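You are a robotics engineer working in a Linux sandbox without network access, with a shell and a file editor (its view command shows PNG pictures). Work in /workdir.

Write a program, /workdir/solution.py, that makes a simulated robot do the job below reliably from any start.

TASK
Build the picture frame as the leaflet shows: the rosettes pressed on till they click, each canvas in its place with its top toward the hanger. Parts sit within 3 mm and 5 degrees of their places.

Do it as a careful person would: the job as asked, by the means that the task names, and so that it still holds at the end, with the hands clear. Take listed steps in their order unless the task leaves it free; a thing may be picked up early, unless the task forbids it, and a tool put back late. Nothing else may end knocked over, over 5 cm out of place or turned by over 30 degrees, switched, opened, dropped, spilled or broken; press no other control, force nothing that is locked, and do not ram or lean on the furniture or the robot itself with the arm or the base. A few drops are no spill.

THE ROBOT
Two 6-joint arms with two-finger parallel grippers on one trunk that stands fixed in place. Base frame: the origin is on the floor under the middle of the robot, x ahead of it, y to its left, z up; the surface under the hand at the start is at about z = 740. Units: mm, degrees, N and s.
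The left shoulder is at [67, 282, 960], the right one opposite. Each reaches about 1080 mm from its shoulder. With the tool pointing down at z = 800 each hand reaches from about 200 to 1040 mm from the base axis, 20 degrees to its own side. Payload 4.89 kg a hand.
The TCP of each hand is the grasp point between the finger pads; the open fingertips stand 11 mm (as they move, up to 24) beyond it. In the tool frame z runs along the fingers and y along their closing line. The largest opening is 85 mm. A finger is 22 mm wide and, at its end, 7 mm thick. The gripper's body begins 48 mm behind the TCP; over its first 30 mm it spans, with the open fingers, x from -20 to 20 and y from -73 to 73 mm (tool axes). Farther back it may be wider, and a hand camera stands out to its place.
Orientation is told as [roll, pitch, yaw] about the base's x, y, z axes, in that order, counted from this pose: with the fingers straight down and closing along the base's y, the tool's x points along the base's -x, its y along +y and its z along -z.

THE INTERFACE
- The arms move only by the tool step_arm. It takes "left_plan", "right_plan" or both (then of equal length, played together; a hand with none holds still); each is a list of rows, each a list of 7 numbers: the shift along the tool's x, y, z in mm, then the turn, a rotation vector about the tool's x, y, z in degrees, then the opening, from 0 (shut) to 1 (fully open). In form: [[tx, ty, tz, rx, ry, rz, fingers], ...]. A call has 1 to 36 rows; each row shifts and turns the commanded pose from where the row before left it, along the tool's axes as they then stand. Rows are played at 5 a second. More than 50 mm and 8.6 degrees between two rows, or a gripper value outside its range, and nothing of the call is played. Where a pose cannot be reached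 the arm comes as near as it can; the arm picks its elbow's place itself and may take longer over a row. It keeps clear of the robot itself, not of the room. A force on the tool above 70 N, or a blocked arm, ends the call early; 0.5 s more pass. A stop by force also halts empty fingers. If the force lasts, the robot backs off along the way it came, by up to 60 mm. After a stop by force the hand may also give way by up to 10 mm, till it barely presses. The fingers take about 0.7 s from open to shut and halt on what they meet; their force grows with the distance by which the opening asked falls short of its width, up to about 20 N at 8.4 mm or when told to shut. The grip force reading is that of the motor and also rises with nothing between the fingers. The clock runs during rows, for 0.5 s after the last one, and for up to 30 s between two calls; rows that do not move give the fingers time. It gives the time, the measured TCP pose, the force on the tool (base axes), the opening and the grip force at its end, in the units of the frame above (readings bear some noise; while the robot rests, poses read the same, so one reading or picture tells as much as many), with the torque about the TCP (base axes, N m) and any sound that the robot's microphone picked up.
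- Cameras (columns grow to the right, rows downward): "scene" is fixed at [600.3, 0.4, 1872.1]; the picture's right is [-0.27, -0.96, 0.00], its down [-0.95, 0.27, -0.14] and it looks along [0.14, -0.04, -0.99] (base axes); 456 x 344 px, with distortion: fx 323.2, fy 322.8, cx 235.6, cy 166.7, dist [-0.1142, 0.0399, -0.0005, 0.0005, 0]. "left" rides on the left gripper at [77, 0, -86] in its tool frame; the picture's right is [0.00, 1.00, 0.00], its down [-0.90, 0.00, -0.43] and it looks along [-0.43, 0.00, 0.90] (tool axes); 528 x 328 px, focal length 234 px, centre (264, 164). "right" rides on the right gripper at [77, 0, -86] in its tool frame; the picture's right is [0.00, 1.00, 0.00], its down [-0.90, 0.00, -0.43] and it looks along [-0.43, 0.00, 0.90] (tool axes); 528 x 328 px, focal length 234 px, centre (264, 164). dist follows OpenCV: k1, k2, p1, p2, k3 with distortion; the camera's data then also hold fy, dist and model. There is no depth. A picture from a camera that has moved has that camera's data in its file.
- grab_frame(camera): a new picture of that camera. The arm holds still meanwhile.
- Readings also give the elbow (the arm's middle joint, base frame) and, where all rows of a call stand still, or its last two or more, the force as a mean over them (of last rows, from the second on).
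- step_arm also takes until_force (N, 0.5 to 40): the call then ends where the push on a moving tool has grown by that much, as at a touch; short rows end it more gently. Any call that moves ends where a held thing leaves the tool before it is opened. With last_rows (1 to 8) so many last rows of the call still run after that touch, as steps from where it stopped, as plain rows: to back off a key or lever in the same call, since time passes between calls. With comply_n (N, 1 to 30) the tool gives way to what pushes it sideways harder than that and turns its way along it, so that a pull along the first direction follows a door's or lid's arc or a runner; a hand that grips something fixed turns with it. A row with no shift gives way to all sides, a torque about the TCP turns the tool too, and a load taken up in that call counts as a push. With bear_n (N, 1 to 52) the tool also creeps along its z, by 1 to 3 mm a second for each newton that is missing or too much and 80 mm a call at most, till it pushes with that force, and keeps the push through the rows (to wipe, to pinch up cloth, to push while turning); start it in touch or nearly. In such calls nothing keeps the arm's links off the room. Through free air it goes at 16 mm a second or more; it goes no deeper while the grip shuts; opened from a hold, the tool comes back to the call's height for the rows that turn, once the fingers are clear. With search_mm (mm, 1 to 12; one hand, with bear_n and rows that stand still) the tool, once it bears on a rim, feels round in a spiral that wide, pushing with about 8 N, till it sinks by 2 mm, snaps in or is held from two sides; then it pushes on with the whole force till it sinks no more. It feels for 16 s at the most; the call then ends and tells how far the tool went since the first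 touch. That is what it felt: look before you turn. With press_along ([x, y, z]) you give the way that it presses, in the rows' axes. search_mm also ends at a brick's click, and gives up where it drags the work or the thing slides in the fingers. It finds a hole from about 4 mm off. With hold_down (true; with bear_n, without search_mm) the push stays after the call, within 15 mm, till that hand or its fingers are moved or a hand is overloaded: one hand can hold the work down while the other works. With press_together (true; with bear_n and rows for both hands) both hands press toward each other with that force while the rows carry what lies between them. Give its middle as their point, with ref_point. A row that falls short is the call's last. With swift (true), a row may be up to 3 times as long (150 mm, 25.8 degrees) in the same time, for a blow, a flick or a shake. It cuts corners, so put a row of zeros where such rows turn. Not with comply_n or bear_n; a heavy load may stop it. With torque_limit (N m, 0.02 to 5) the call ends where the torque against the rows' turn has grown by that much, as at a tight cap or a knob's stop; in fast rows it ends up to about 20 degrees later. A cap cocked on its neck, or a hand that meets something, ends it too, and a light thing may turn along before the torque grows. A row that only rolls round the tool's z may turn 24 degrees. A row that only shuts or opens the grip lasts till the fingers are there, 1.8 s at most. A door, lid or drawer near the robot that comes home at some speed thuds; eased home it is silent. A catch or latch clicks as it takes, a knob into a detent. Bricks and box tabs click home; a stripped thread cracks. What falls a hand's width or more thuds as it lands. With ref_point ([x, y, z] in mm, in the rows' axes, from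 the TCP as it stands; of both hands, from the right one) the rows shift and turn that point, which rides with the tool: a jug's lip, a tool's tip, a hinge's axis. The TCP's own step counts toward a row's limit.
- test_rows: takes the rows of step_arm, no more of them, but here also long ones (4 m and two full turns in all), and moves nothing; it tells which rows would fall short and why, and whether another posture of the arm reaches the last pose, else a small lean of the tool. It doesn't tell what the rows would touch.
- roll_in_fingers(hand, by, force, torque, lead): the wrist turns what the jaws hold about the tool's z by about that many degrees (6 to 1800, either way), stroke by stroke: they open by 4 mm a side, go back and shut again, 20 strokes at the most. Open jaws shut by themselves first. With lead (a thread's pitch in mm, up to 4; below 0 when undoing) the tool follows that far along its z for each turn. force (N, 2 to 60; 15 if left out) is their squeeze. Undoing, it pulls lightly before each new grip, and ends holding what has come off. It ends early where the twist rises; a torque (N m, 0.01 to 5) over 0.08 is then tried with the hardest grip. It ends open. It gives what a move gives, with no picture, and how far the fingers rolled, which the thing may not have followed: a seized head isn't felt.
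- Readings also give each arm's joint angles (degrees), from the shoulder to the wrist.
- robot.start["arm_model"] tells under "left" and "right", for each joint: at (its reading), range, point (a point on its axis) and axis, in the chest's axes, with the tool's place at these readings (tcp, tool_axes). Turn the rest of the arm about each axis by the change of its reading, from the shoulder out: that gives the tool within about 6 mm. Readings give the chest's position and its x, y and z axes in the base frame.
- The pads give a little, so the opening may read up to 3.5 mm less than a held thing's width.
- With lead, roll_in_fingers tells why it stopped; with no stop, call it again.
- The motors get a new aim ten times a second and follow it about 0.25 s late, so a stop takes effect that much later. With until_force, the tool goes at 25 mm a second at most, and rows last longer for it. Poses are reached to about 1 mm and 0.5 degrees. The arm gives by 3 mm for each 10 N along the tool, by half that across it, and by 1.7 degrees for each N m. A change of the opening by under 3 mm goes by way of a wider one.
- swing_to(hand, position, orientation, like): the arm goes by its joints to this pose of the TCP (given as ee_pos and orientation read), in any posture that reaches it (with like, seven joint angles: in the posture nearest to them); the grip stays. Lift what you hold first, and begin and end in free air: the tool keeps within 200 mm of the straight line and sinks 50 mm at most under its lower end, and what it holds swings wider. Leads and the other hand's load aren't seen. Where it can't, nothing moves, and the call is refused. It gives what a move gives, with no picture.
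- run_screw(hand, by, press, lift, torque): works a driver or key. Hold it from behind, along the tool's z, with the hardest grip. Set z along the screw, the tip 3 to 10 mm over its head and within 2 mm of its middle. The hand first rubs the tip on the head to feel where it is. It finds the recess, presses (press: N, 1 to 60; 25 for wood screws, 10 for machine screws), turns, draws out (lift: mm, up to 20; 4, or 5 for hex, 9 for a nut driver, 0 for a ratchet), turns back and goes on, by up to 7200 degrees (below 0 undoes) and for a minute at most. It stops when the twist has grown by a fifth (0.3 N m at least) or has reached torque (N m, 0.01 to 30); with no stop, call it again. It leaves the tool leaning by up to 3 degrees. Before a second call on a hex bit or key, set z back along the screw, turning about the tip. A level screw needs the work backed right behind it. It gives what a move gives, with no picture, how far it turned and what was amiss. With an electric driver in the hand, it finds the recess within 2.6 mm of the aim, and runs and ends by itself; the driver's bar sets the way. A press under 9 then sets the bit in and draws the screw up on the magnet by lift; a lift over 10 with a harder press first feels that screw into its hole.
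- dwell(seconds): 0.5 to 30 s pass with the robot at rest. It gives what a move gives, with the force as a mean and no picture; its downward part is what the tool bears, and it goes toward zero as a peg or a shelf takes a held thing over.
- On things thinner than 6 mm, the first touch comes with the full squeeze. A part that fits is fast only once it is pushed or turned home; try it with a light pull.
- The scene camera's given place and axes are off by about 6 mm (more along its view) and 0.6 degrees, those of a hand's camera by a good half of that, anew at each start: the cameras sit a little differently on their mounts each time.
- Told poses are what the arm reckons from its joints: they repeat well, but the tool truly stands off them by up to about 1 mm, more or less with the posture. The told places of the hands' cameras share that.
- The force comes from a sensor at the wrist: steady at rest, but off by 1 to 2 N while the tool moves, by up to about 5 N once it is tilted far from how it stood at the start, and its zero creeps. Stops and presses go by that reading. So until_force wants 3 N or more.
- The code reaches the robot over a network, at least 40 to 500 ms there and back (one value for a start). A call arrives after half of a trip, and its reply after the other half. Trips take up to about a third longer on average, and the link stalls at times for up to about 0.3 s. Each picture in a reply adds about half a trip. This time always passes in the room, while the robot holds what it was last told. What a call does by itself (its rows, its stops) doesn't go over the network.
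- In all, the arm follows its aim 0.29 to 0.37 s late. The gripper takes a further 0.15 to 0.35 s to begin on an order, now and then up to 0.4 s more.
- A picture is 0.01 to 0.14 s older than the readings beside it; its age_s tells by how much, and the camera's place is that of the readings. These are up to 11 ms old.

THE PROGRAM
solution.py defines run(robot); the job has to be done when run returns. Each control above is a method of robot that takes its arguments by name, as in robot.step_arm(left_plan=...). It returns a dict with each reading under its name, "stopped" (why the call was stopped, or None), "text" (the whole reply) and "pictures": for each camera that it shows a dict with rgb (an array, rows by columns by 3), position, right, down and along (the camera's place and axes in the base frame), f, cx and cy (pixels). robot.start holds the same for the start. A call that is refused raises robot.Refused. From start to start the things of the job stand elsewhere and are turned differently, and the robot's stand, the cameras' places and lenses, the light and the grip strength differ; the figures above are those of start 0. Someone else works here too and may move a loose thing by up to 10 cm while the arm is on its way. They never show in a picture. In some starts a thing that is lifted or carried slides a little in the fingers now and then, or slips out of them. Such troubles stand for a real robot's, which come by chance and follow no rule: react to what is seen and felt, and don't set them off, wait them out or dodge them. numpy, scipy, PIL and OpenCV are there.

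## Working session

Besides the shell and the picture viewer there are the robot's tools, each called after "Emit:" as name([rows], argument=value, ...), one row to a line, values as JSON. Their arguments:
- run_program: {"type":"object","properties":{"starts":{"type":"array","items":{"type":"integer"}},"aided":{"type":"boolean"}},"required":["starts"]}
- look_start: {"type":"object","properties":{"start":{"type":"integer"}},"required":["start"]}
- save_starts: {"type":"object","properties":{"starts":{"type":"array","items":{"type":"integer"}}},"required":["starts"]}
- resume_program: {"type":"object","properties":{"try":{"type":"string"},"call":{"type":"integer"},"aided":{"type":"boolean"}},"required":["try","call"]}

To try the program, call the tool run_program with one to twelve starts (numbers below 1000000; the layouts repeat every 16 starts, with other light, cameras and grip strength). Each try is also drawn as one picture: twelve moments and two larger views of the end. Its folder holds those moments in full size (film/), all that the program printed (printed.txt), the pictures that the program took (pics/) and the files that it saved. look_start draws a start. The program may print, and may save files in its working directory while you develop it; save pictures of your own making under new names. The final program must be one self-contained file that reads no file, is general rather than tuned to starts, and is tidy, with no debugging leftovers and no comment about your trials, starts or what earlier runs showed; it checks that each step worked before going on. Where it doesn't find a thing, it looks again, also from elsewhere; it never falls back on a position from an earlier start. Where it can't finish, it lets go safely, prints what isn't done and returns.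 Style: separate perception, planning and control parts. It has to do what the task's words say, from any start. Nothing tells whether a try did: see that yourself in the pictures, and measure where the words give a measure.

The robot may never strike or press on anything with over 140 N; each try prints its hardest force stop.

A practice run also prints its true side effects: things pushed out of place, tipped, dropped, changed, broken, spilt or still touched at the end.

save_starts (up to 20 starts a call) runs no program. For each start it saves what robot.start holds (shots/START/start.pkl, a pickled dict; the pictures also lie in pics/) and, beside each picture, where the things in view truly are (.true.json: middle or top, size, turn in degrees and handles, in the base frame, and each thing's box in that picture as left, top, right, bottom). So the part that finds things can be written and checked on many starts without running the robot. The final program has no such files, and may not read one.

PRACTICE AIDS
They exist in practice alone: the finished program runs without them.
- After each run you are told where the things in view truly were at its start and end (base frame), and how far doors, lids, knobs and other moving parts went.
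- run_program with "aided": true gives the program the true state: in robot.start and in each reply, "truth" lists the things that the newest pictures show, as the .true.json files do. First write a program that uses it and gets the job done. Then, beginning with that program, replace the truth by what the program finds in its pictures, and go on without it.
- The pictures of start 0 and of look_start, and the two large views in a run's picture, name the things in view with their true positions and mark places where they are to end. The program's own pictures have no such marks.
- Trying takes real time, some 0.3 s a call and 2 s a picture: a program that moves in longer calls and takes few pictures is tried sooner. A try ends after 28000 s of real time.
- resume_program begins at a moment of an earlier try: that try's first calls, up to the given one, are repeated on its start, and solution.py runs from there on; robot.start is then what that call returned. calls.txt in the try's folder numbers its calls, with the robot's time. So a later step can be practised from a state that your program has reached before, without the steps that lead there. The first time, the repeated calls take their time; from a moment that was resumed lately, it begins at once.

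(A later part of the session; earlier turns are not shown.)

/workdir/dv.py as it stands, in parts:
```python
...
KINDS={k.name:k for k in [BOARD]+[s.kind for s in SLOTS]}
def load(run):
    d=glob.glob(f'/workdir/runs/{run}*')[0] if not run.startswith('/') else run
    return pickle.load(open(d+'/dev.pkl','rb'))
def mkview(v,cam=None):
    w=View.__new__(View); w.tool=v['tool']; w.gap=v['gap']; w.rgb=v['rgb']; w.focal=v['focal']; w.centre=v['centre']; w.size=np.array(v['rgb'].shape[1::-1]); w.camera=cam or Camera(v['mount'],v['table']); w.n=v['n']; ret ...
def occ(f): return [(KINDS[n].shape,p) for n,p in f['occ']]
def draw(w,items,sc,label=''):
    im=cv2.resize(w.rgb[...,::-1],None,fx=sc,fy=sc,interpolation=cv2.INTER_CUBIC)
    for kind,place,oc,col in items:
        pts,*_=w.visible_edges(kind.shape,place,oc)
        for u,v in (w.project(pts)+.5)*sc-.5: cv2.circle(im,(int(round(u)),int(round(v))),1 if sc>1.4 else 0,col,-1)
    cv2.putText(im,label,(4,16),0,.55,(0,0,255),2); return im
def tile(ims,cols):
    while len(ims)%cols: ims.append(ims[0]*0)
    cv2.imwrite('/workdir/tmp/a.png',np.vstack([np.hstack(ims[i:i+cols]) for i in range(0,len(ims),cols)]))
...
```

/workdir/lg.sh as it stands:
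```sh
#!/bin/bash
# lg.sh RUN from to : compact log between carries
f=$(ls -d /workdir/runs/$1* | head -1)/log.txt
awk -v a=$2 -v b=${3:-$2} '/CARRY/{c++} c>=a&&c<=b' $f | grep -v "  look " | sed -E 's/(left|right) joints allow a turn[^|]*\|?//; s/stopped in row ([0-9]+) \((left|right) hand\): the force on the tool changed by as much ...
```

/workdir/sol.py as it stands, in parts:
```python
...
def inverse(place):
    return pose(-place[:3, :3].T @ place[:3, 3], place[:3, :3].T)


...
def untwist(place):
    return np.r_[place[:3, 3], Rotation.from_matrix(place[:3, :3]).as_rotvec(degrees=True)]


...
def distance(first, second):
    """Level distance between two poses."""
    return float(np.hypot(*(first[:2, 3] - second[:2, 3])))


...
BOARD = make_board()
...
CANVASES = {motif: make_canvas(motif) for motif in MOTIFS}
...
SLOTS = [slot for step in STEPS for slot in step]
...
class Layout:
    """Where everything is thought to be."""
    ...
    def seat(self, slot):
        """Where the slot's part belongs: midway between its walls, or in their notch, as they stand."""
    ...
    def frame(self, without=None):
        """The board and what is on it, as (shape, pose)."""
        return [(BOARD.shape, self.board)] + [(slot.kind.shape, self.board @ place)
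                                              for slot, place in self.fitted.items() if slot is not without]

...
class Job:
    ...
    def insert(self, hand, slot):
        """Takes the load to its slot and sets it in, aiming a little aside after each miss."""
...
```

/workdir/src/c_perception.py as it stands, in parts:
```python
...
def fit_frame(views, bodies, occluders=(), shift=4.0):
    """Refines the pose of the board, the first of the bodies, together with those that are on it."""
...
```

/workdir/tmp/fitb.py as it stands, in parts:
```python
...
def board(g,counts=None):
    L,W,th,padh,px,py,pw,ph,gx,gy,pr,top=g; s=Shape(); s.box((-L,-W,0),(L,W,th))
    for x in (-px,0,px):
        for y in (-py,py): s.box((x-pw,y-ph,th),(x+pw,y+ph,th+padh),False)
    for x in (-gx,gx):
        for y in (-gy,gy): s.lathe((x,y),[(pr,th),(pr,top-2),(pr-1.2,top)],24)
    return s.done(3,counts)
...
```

```bash
cd /workdir && python3 sm.py 012 | grep -v "NO LOG" | grep rosette | cut -c1-110; W=250 ./lg.sh 012_start21 6 6 | tail -12
```

```text
 5 rosette       r x0 y0 l0 w22 m3 sup 0.76/0.80/0.90 snap c-0.2 V0.67(0.5,0.1,0.0,1.2)
 6 rosette       r x0 y0 l0 w22 m3 sup 0.80/0.82/0.83 snap c-0.1 V0.86(0.3,-0.0,-0.0,0.2)
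 7 rosette       l x0 y0 l0 w22 m2 sup 0.73/0.90/0.78 snap c0.5 V0.74(-0.2,-0.6,-0.0,0.3)
 8 rosette       r x7 y23 l-45 w22 * m0 sup 0.69/0.00/0.00 REACH !fingers did not get round the rosett!
 9 rosette       r x8 y0 l-45 w22 * m0 sup 0.52/0.79/0.00 
10 rosette       l x0 y0 l0 w22 m3 sup 0.94/0.83/0.84 snap c1.1 V0.80(0.2,-0.1,-0.0,-1.0)
 5 rosette       r x0 y0 l0 w22 m2 sup 0.69/0.79/0.93 c4.7 S0.0,-0.5,-0.8 snap V0.89(0.7,-0.0,0.0,0.8)
 6 rosette       r x0 y0 l0 w22 m1 sup 0.73/0.78/0.91 c0.8 c0.8 snap V0.82(0.5,-0.3,0.0,2.0)
 7 rosette       r x0 y0 l0 w22 m2 sup 0.76/0.77/0.87 snap c-0.4 V0.67(-0.0,-0.0,-0.0,0.1)
 8 rosette       l x0 y0 l0 w22 m0 sup 0.70/0.00/0.00 !left arm was stopped: stopped in row!
 9 rosette       l x0 y0 l0 w22 m2 sup 0.81/0.81/0.84 snap c0.7 V0.83(0.1,0.2,-0.0,0.6)
 6 rosette       r x0 y0 l0 w22 m1 sup 0.85/0.87/0.94 snap c1.1 V0.70(0.5,-0.1,0.0,1.3)
 7 rosette       r x0 y0 l0 w22 m1 sup 0.78/0.77/0.86 snap c1.2 V0.82(0.4,-0.4,-0.0,0.6)
 8 rosette       r x0 y0 l0 w22 m1 sup 0.78/0.77/0.81 snap c1.1 V0.46(-0.4,-0.7,-0.0,-4.1)
 9 rosette       r x0 y90 l-15 w22 m2 sup 0.51/0.66/0.90 snap c1.0 V0.95(-0.0,0.8,0.0,-15.0)
 6 rosette       r x0 y0 l0 w22 m2 sup 0.75/0.77/0.91 snap c1.3 V0.60(0.9,-0.1,0.0,2.6)
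 7 rosette       r x0 y0 l0 w22 m2 sup 0.81/0.91/0.86 snap c0.7 V0.87(0.6,-0.1,-0.0,0.1)
 8 rosette       r x0 y0 l0 w22 m2 sup 0.87/0.79/0.81 snap c1.6 V0.73(0.1,-0.1,0.0,2.2)
 9 rosette       r x0 y90 l-22 w22 m1 sup 0.73/0.86/0.93 snap c0.9 V0.69(-0.1,1.0,0.0,-1.6)
 6 rosette       r x0 y0 l0 w22 m0 sup 0.48/0.00/0.00 !rosette is not where it was!
 7 rosette       r x0 y0 l0 w22 m1 sup 0.77/0.83/0.92 snap c1.2 V0.77(0.5,-0.3,0.0,1.9)
 8 rosette       r x0 y0 l0 w22 m1 sup 0.70/0.70/0.90 snap c1.1 V1.00(0.5,-0.1,0.0,1.0)
 9 rosette       r x-1 y0 l7 w22 m3 sup 0.84/0.79/0.82 snap c1.0 V0.81(0.4,-0.3,-0.0,-0.8)
10 rosette       r x-5 y135 l-30 w22 m1 sup 0.76/0.27/0.85 c7.2 S1.2,-3.6,-6.6 snap V0.82(-0.6,0.7,0.0,-0.0)
 5 rosette       r x0 y0 l0 w22 m3 sup 0.80/0.85/0.95 snap c1.8 V0.77(0.5,-0.3,0.0,0.3)
 6 rosette       r x0 y0 l0 w22 m1 sup 0.82/0.81/0.71 snap c0.7 V0.64(0.3,-1.2,-0.0,-3.0)
 7 rosette       r x0 y0 l0 w22 m1 sup 0.80/0.80/0.86 snap c1.2 V0.84(0.4,-0.3,0.0,0.5)
 8 rosette       r x0 y90 l-22 w22 m1 sup 0.70/0.87/0.90 c2.2 c2.2 snap V0.82(0.2,0.5,0.0,0.7)
 5 rosette       r x0 y0 l0 w22 m2 sup 0.64/0.80/0.75 c5.1 S-0.2,-0.1,-0.7 snap V0.55(0.2,0.0,0.0,-0.7)
 6 rosette       r x0 y0 l0 w22 m49 sup 0.76/0.45/0.70 REACH c6.4 S-0.4,1.9,-1.5 REACH c4.2 c4.2 REACH c4.5 S-
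 7 rosette       r x0 y0 l0 w22 m0 sup 0.73/0.78/0.29 !board is not where it was!
 8 rosette       r x0 y0 l0 w22 m0 sup 0.70/0.78/0.27 !board is not where it was!
 9 rosette       r x0 y0 l0 w22 m0 sup 0.82/0.79/0.27 !board is not where it was!
10 rosette       r x0 y0 l0 w22 m0 sup 0.79/0.79/0.26 !board is not where it was!
11 rosette       r x0 y0 l0 w22 m1 sup 0.76/0.81/0.76 snap c0.9 V0.60(-0.0,0.1,-0.0,-0.7)
12 rosette       r x0 y0 l0 w22 m3 sup 0.61/0.37/0.71 snap c0.9 V0.74(-0.1,1.0,-0.0,11.7)
13 rosette       l x-2 y-135 l-15 w22 m2 sup 0.81/0.80/0.68 snap c1.5 V0.86(-1.0,-0.4,0.0,-1.1)
[132] held rosette [48] sup 0.77 moved [-0. -0.01 -0.01 0.01 0.03 -0.51] at [ 769.22 -159.87 782.69] -88.5
[132] board board [48] sup 0.91 moved [-0.71 1.09 0.18 -0. -0.02 -0.08] at [833.66 -28.59 739.37] -88.3
[133] 3 {uf8} t 264.9 [770.1,-158.3,798.9] [-0.2,0.1,-87.9] F [-0.4,0.1,0.3] M [-0.01,-0.04,0.01] gap 22.5 
[133] miss [0.17 0.39 0.12] 0.02
[134] 3 t 266.3 [770.1,-158.5,799.0] [-0.2,0.1,-88.0] F [0.1,0.3,-0.5] M [-0.06,0.03,0.01] gap 22.5 
[134] miss [0.18 0.19 0.22] 0.04
[135] 12 {uf4.0} t 269.3 [769.6,-158.5,788.8] [-0.3,0.1,-88.0] F [0.4,0.4,0.4] M [-0.04,-0.02,0.04] gap 22.5 heard: snap | TOUCH@12
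[135] corner 1.3
[136] 1 t 270.6 [769.6,-158.5,788.8] [-0.2,0.1,-88.0] F [0.0,0.3,-0.1] M [-0.05,0.02,0.04] gap 29.6 
[137] 3 t 272.0 [770.0,-158.5,819.2] [-0.2,0.1,-88.0] F [0.1,0.3,-0.6] M [-0.04,0.04,0.02] gap 29.6 
[138] board board [49] sup 0.96 moved [-0.08 0.09 -0.08 0.01 -0.02 -0.06] at [833.75 -28.5 739.29] -88.4
[138] fitted rosette [49] sup 0.60 moved [ 0.91 -0.09 0. 0. -0. 2.58] at [ 769.68 -158.86 760.58] -85.8
```

```bash
cd /workdir && python3 sm.py 012 | grep -E "==|canva|divid" | grep -v "NO LOG" | awk '/==/ || gsub(/ c-?[0-9]/,"&")>3' | cut -c1-200; python3 sm.py 012_start17 | tail -9 | cut -c1-100
```

```text
== 012_start17
16 short divider r x-21 y0 l0 w8 m13 sup 0.89/0.81/0.83 c5.5 c5.6 c5.3 c5.4 c6.5 c6.6 c2.6 rub c-0.3 c0.0 V1.00(0.4,-0.2,0.0,-0.1)
== 012_start19
13 short divider r x-27 y0 l-7 w8 m11 sup 0.81/0.91/0.79 c12.9 c13.0 c12.9 c12.9 c-0.8 c-0.8 c-0.1 V1.00(0.7,0.1,0.0,0.1)
18 cat canvas    l x0 y0 l0 w50 m16 sup 0.81/0.77/0.80 c7.5 c7.4 c7.0 c7.0 c7.3 c7.2 c7.2 c7.1 c7.2 c7.2 c6.9 c6.9 c6.7 c6.7 c7.2 c7.2 c0.9 c1.0 c1.2 V0.55(-0.5,-1.2,0.0,-1.1)
== 012_start20
16 palm canvas   r x0 y0 l0 w50 m4 sup 0.84/0.87/0.89 c5.2 c5.2 c0.0 c0.0 c0.3 V1.00(-0.3,-0.1,-0.0,-0.2)
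== 012_start21
12 short divider r x-21 y0 l0 w8 m13 sup 1.00/1.00/0.86 c6.8 c6.9 c6.6 c6.6 c6.8 c6.8 c6.9 c6.9 c6.6 c6.6 c0.5 c0.6 c0.7 V1.00(-0.2,0.2,0.0,0.1)
19 poppy canvas  l x2 y0 l-7 w50 m3 sup 0.74/0.79/0.78 c5.8 c5.7 c-0.1 c-0.1 c-0.0 V0.89(0.2,-0.7,-0.0,0.1)
== 012_start22
13 short divider r x-20 y0 l-7 w8 m2 sup 1.00/1.00/0.89 c6.1 c6.1 c0.2 c0.3 c0.5 V1.00(-0.9,0.3,0.0,-0.1)
== 012_start24
16 harbour canva l x-2 y180 l-7 w50 m24 sup 0.87/0.77/0.74 c6.3 c6.5 c5.6 c5.4 c5.4 c5.4 c6.9 c7.1 c5.1 c5.0 c0.0 c0.1 c0.2 V0.90(-0.0,-0.2,-0.0,0.2)
22 hill canvas   l x8 y0 l-30 w50 m5 sup 0.90/0.73/0.59 c7.3 c7.3 c-1.0 c-1.0 c-0.8 V0.59(3.3,0.7,0.0,0.5)
== 012_start31
15 long divider  r x0 y0 l0 w8 m1 sup 0.83/0.83/0.81 c-0.9 c-0.8 c-0.3 V1.00(-0.8,0.1,0.0,-0.1)
16 short divider r x-21 y0 l0 w8 m13 sup 0.89/0.81/0.83 c5.5 c5.6 c5.3 c5.4 c6.5 c6.6 c2.6 rub c-0.3
17 short divider r x-21 y0 l0 w8 m1 sup 0.79/1.00/0.72 c4.5 rub c1.5 c1.6 V1.00(0.6,0.7,0.0,-0.0)
18 hill canvas   l x0 y0 l0 w50 m2 sup 0.87/0.93/0.87 c1.0 c0.9 c1.0 V0.57(1.0,1.1,0.0,2.2)
19 poppy canvas  l x0 y0 l0 w50 m1 sup 0.90/0.89/0.89 c0.1 c0.1 c0.1 V0.95(0.2,-1.0,-0.0,0.2)
20 harbour canva l x0 y0 l0 w50 m5 sup 0.79/0.90/0.83 c0.2 c0.0 c0.3 V0.78(-0.6,-0.5,0.0,-0.2)
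21 palm canvas   l x2 y0 l-7 w50 m4 sup 0.82/0.88/0.72 c0.2 c0.1 c0.1 V0.75(-0.4,0.2,-0.0,0.1)
22 cat canvas    l x0 y0 l0 w50 m5 sup 0.83/0.88/0.85 c0.4 c0.2 c0.3 V0.73(-0.5,-0.5,-0.0,0.9)
23 sunflower can l x0 y90 l-15 w70 m24 sup 0.78/0.77/0.35 c6.7 c6.6 c6.1 c6.1 c6.7 c6.7 c5.9 c5.9 c6
```

```bash
cd /workdir && cat > tmp/s3.py <<'E'
import sys,glob,pickle
sys.path.insert(0,'/workdir')
from dv import *
np.set_printoptions(precision=2,suppress=True,linewidth=200)
def go(run,carry):
    D=load(run); calls=sorted(D['states']); a=calls[carry-1]; b=(calls+[1e9])[carry]; st=D['states'][a]
    L=Layout(st['board'],None); L.fitted={SLOTS[i]:p for i,p in st['fitted'].items()}
    print(run,carry)
    for v in D['views']:
        if not a<v['call']<=b: continue
        w=mkview(v); h=[f for f in v['fits'] if f['what']=='held']
        for f in v['fits']:
            if f['what']=='board': L.board=f['after']
        for f in v['fits']:
            if f['what']=='wall' and f['support']>.5:
                s=min(L.fitted,key=lambda s:distance(L.board@s.seat,f['after'])+100*(s.kind.name!=f['kind'])); L.fitted[s]=inverse(L.board)@f['after']
        if not h: continue
        k=KINDS[h[0]['kind']]; P=h[0]['after']
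        slot=min([s for s in SLOTS if s.kind is k],key=lambda s:distance(L.board@s.seat,P))
        o=untwist(inverse(L.seat(slot))@P)
        if o[2]>25: print('  hover',v['n'],'boardz',round(L.board[2,3]-740,1),'held',(inverse(w.tool)@P)[:3,3], 'seatshift',(inverse(L.board@slot.seat)@L.seat(slot))[:2,3]); continue
        cs=[kk.shape for kk in CANVASES.values()]
        B,s=fit_frame([w],[x for x in L.frame() if x[0] not in cs],[(k.shape,P)]+[x for x in L.frame() if x[0] in cs])
        old=L.board; L.board=B; o2=untwist(inverse(L.seat(slot))@P); L.board=old
        print('     low',v['n'],'by hover frame',o[[0,1,2,5]],'by own frame',o2[[0,1,2,5]],'tilt',o[3:5],f'sup {h[0]["support"]:.2f} {s:.2f}')
for r,c in (('012_start19',18),('012_start24',16),('012_start31',23),('012_start21',12),('012_start17',16),('012_start19',13)): go(r,c)
E
python3 tmp/s3.py
```

```text
012_start19 18
  hover 109 boardz 0.4 held [ 0.19  0.58 29.87] seatshift [ 0.09 -0.01]
     low 110 by hover frame [ 0.45 -0.18 10.64 -0.01] by own frame [ 0.37 -0.19 10.64  0.02] tilt [ 0.09 -0.12] sup 0.83 0.87
  hover 111 boardz 0.5 held [ 0.13  0.72 29.94] seatshift [ 0.07 -0.01]
     low 112 by hover frame [-0.03  0.52 10.18 -0.06] by own frame [ 0.25  0.5  10.26  0.  ] tilt [-0.14 -0.36] sup 0.77 0.96
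  hover 113 boardz 0.6 held [ 0.06  0.79 29.99] seatshift [ 0.03 -0.  ]
     low 114 by hover frame [ 0.42  0.49 10.4  -0.02] by own frame [ 0.47  0.54 10.68  0.01] tilt [0.27 0.23] sup 0.85 0.95
  hover 115 boardz 0.4 held [ 0.03  0.81 30.03] seatshift [0.03 0.02]
     low 116 by hover frame [ 0.23 -0.64 10.32 -0.03] by own frame [ 0.19 -0.56 10.33  0.05] tilt [-0.25  0.04] sup 0.84 0.94
  hover 117 boardz 0.2 held [-0.01  0.62 30.12] seatshift [0.02 0.02]
     low 118 by hover frame [ 0.84 -0.13 10.36 -0.24] by own frame [ 0.75 -0.14 10.17 -0.16] tilt [-0.51 -0.16] sup 0.83 0.94
  hover 119 boardz 0.4 held [ 0.02  0.76 30.07] seatshift [-0.    0.01]
     low 120 by hover frame [-0.77  0.33 10.14 -0.14] by own frame [-0.76  0.35 10.34 -0.08] tilt [ 0.05 -0.27] sup 0.77 0.89
  hover 121 boardz 0.6 held [ 0.02  0.77 30.03] seatshift [-0.    0.02]
     low 122 by hover frame [ 0.92  0.97  9.88 -0.13] by own frame [ 0.88  0.97 10.11 -0.07] tilt [ 0.3  -0.38] sup 0.90 0.96
  hover 123 boardz 0.3 held [ 0.05  0.76 29.99] seatshift [-0.02  0.  ]
     low 124 by hover frame [-1.12 -0.63 10.42 -0.06] by own frame [-3.39 -0.78 10.43 -0.02] tilt [-0.06 -0.13] sup 0.83 0.66
  hover 125 boardz 0.4 held [ 0.05  0.67 29.97] seatshift [-0.    0.03]
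     low 126 by hover frame [-0.43  1.23  4.21  0.09] by own frame [-4.57  1.09  4.17  0.18] tilt [0.19 0.2 ] sup 0.88 0.52
012_start24 16
  hover 95 boardz 1.2 held [ 3.   -0.01 31.36] seatshift [-0.1   0.14]
     low 96 by hover frame [-0.87 -0.36  9.67 -0.08] by own frame [-0.22 -0.75  9.39 -0.09] tilt [0.02 0.24] sup 0.77 0.91
  hover 97 boardz 1.7 held [ 2.9  -0.03 31.43] seatshift [-0.07  0.13]
     low 98 by hover frame [0.3  0.07 8.65 0.31] by own frame [0.25 0.16 8.99 0.31] tilt [ 0.1  -0.22] sup 0.94 0.92
  hover 99 boardz 1.6 held [ 2.96 -0.04 31.47] seatshift [-0.1   0.11]
     low 100 by hover frame [0.33 0.43 8.58 0.31] by own frame [0.63 0.4  8.7  0.32] tilt [-0.01 -0.57] sup 0.89 0.89
  hover 101 boardz 1.5 held [ 3.02 -0.04 31.41] seatshift [-0.11  0.17]
     low 102 by hover frame [ 0.19 -0.87 10.29  0.32] by own frame [ 0.64 -1.15 10.37  0.36] tilt [0.16 0.43] sup 0.92 0.92
  hover 103 boardz 1.7 held [ 2.92 -0.01 31.45] seatshift [-0.16  0.18]
     low 104 by hover frame [ 0.77  0.71  8.24 -0.24] by own frame [ 0.68  0.58  8.75 -0.18] tilt [ 0.14 -0.5 ] sup 0.92 0.92
  hover 105 boardz 1.7 held [ 3.02 -0.07 31.41] seatshift [-0.14  0.17]
     low 106 by hover frame [-0.62 -0.45  3.34  0.35] by own frame [-0.59 -0.35  3.78  0.32] tilt [-0.02 -0.17] sup 0.83 0.84
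012_start31 23
  hover 146 boardz 0.7 held [ 8.3  -0.17 27.51] seatshift [-0.47  0.03]
012_start21 12
  hover 72 boardz -0.2 held [-21.34  -0.06  28.4 ] seatshift [-0.01  0.17]
     low 73 by hover frame [0.58 0.03 6.87 0.03] by own frame [0.28 0.25 6.8  0.05] tilt [ 0.07 -0.03] sup 1.00 0.89
  hover 74 boardz -0.1 held [-21.31   0.    28.39] seatshift [-0.01  0.19]
     low 75 by hover frame [0.57 0.11 6.62 0.06] by own frame [ 0.29 -0.14  6.79  0.06] tilt [-0.25 -0.1 ] sup 1.00 0.89
  hover 76 boardz -0.1 held [-21.33   0.02  28.38] seatshift [0.09 0.19]
     low 77 by hover frame [0.12 1.05 6.8  0.08] by own frame [0.11 1.21 6.79 0.08] tilt [-0.15 -0.08] sup 1.00 0.90
  hover 78 boardz -0.2 held [-21.3    0.03  28.36] seatshift [0.16 0.19]
     low 79 by hover frame [ 0.2  -0.35  6.92  0.06] by own frame [ 0.16 -0.34  6.86  0.05] tilt [-0.16 -0.09] sup 1.00 0.90
  hover 80 boardz -0.2 held [-21.29   0.05  28.34] seatshift [0.2  0.19]
     low 81 by hover frame [0.97 0.   6.67 0.07] by own frame [0.74 0.28 6.82 0.07] tilt [-0.1  -0.11] sup 1.00 0.90
  hover 82 boardz -0.1 held [-21.29   0.04  28.34] seatshift [0.27 0.21]
     low 83 by hover frame [-0.58 -0.05  0.49  0.1 ] by own frame [-0.95  0.22  0.55  0.07] tilt [0.4  0.19] sup 1.00 0.92
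012_start17 16
  hover 81 boardz 1.5 held [-21.71  -0.15  28.37] seatshift [0.3  0.81]
     low 82 by hover frame [ 0.85  0.05  5.67 -0.26] by own frame [ 0.5   0.08  5.38 -0.29] tilt [-0.05 -0.25] sup 0.81 0.79
  hover 83 boardz 1.7 held [-21.74  -0.15  28.07] seatshift [0.25 0.79]
     low 84 by hover frame [ 0.47 -0.2   5.71  0.18] by own frame [ 0.39 -0.04  5.72  0.21] tilt [-0.06 -0.71] sup 1.00 0.77
  hover 85 boardz 0.7 held [-21.69  -0.13  27.84] seatshift [0.41 0.77]
     low 86 by hover frame [ 0.33  0.74  6.72 -0.23] by own frame [ 0.1   0.79  5.92 -0.24] tilt [ 0.34 -0.35] sup 1.00 0.85
  hover 87 boardz 1.7 held [-21.63  -0.15  27.74] seatshift [0.48 0.81]
     low 88 by hover frame [ 0.77 -0.61 -0.19 -0.22] by own frame [ 0.42 -0.2  -0.21 -0.23] tilt [-0.1  -0.27] sup 1.00 0.79
012_start19 13
  hover 80 boardz 1.6 held [-26.09  -0.1   33.84] seatshift [-0.03 -0.21]
     low 81 by hover frame [ 0.06  0.35 13.06 -0.41] by own frame [ 0.08  0.04 13.01 -0.4 ] tilt [ 0.21 -0.2 ] sup 1.00 0.85
  hover 82 boardz 1.5 held [-26.12  -0.1   33.56] seatshift [-0.08 -0.23]
     low 83 by hover frame [ 0.21  0.04 12.92  0.1 ] by own frame [ 0.14  0.24 12.88  0.11] tilt [-0.32 -0.  ] sup 1.00 0.85
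  hover 84 boardz 1.4 held [-26.08  -0.08  33.41] seatshift [-0.04 -0.24]
     low 85 by hover frame [ 1.3   1.05 -0.52 -0.01] by own frame [ 1.15  0.82 -0.58 -0.02] tilt [ 0.21 -0.48] sup 1.00 0.85
```

```bash
cd /workdir && cat > tmp/z.py <<'E'
"""z.py RUN scale x0 y0 x1 y1 cols n... : zoomed crops with outlines (board group drawn whole)"""
import sys
sys.path.insert(0,'/workdir')
from dv import *
D=load(sys.argv[1]); sc=float(sys.argv[2]); x0,y0,x1,y1=[int(int(a)*sc) for a in sys.argv[3:7]]; ims=[]
for a in sys.argv[8:]:
    v=D['views'][int(a.rstrip('p'))]; w=mkview(v); items=[]
    if not a.endswith('p'):
        for f in v['fits']:
            o=occ(f)
            if f['what']=='board':
                M=f['after']@inverse(f['before']); items.append((BOARD,f['after'],o,(255,0,255)))
                for i,(n,p) in enumerate(f['occ']):
                    if KINDS[n].landmarks and abs(p[2,3]-747.5)<4: items.append((KINDS[n],M@p,o[:i]+o[i+1:]+[(BOARD.shape,f['after'])],(255,0,255)))
            else: items.append((KINDS[f['kind']],f['after'],o,(255,255,0) if f['what']!='wall' else (0,255,0)))
    im=draw(w,items,sc)[y0:y1,x0:x1].copy(); cv2.putText(im,a,(4,16),0,.55,(0,0,255),2); ims.append(im)
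tile(ims,int(sys.argv[7]))
E
python3 tmp/z.py 012_start19 3.5 150 50 380 260 2 109 109p
```

```text
(no output)
```

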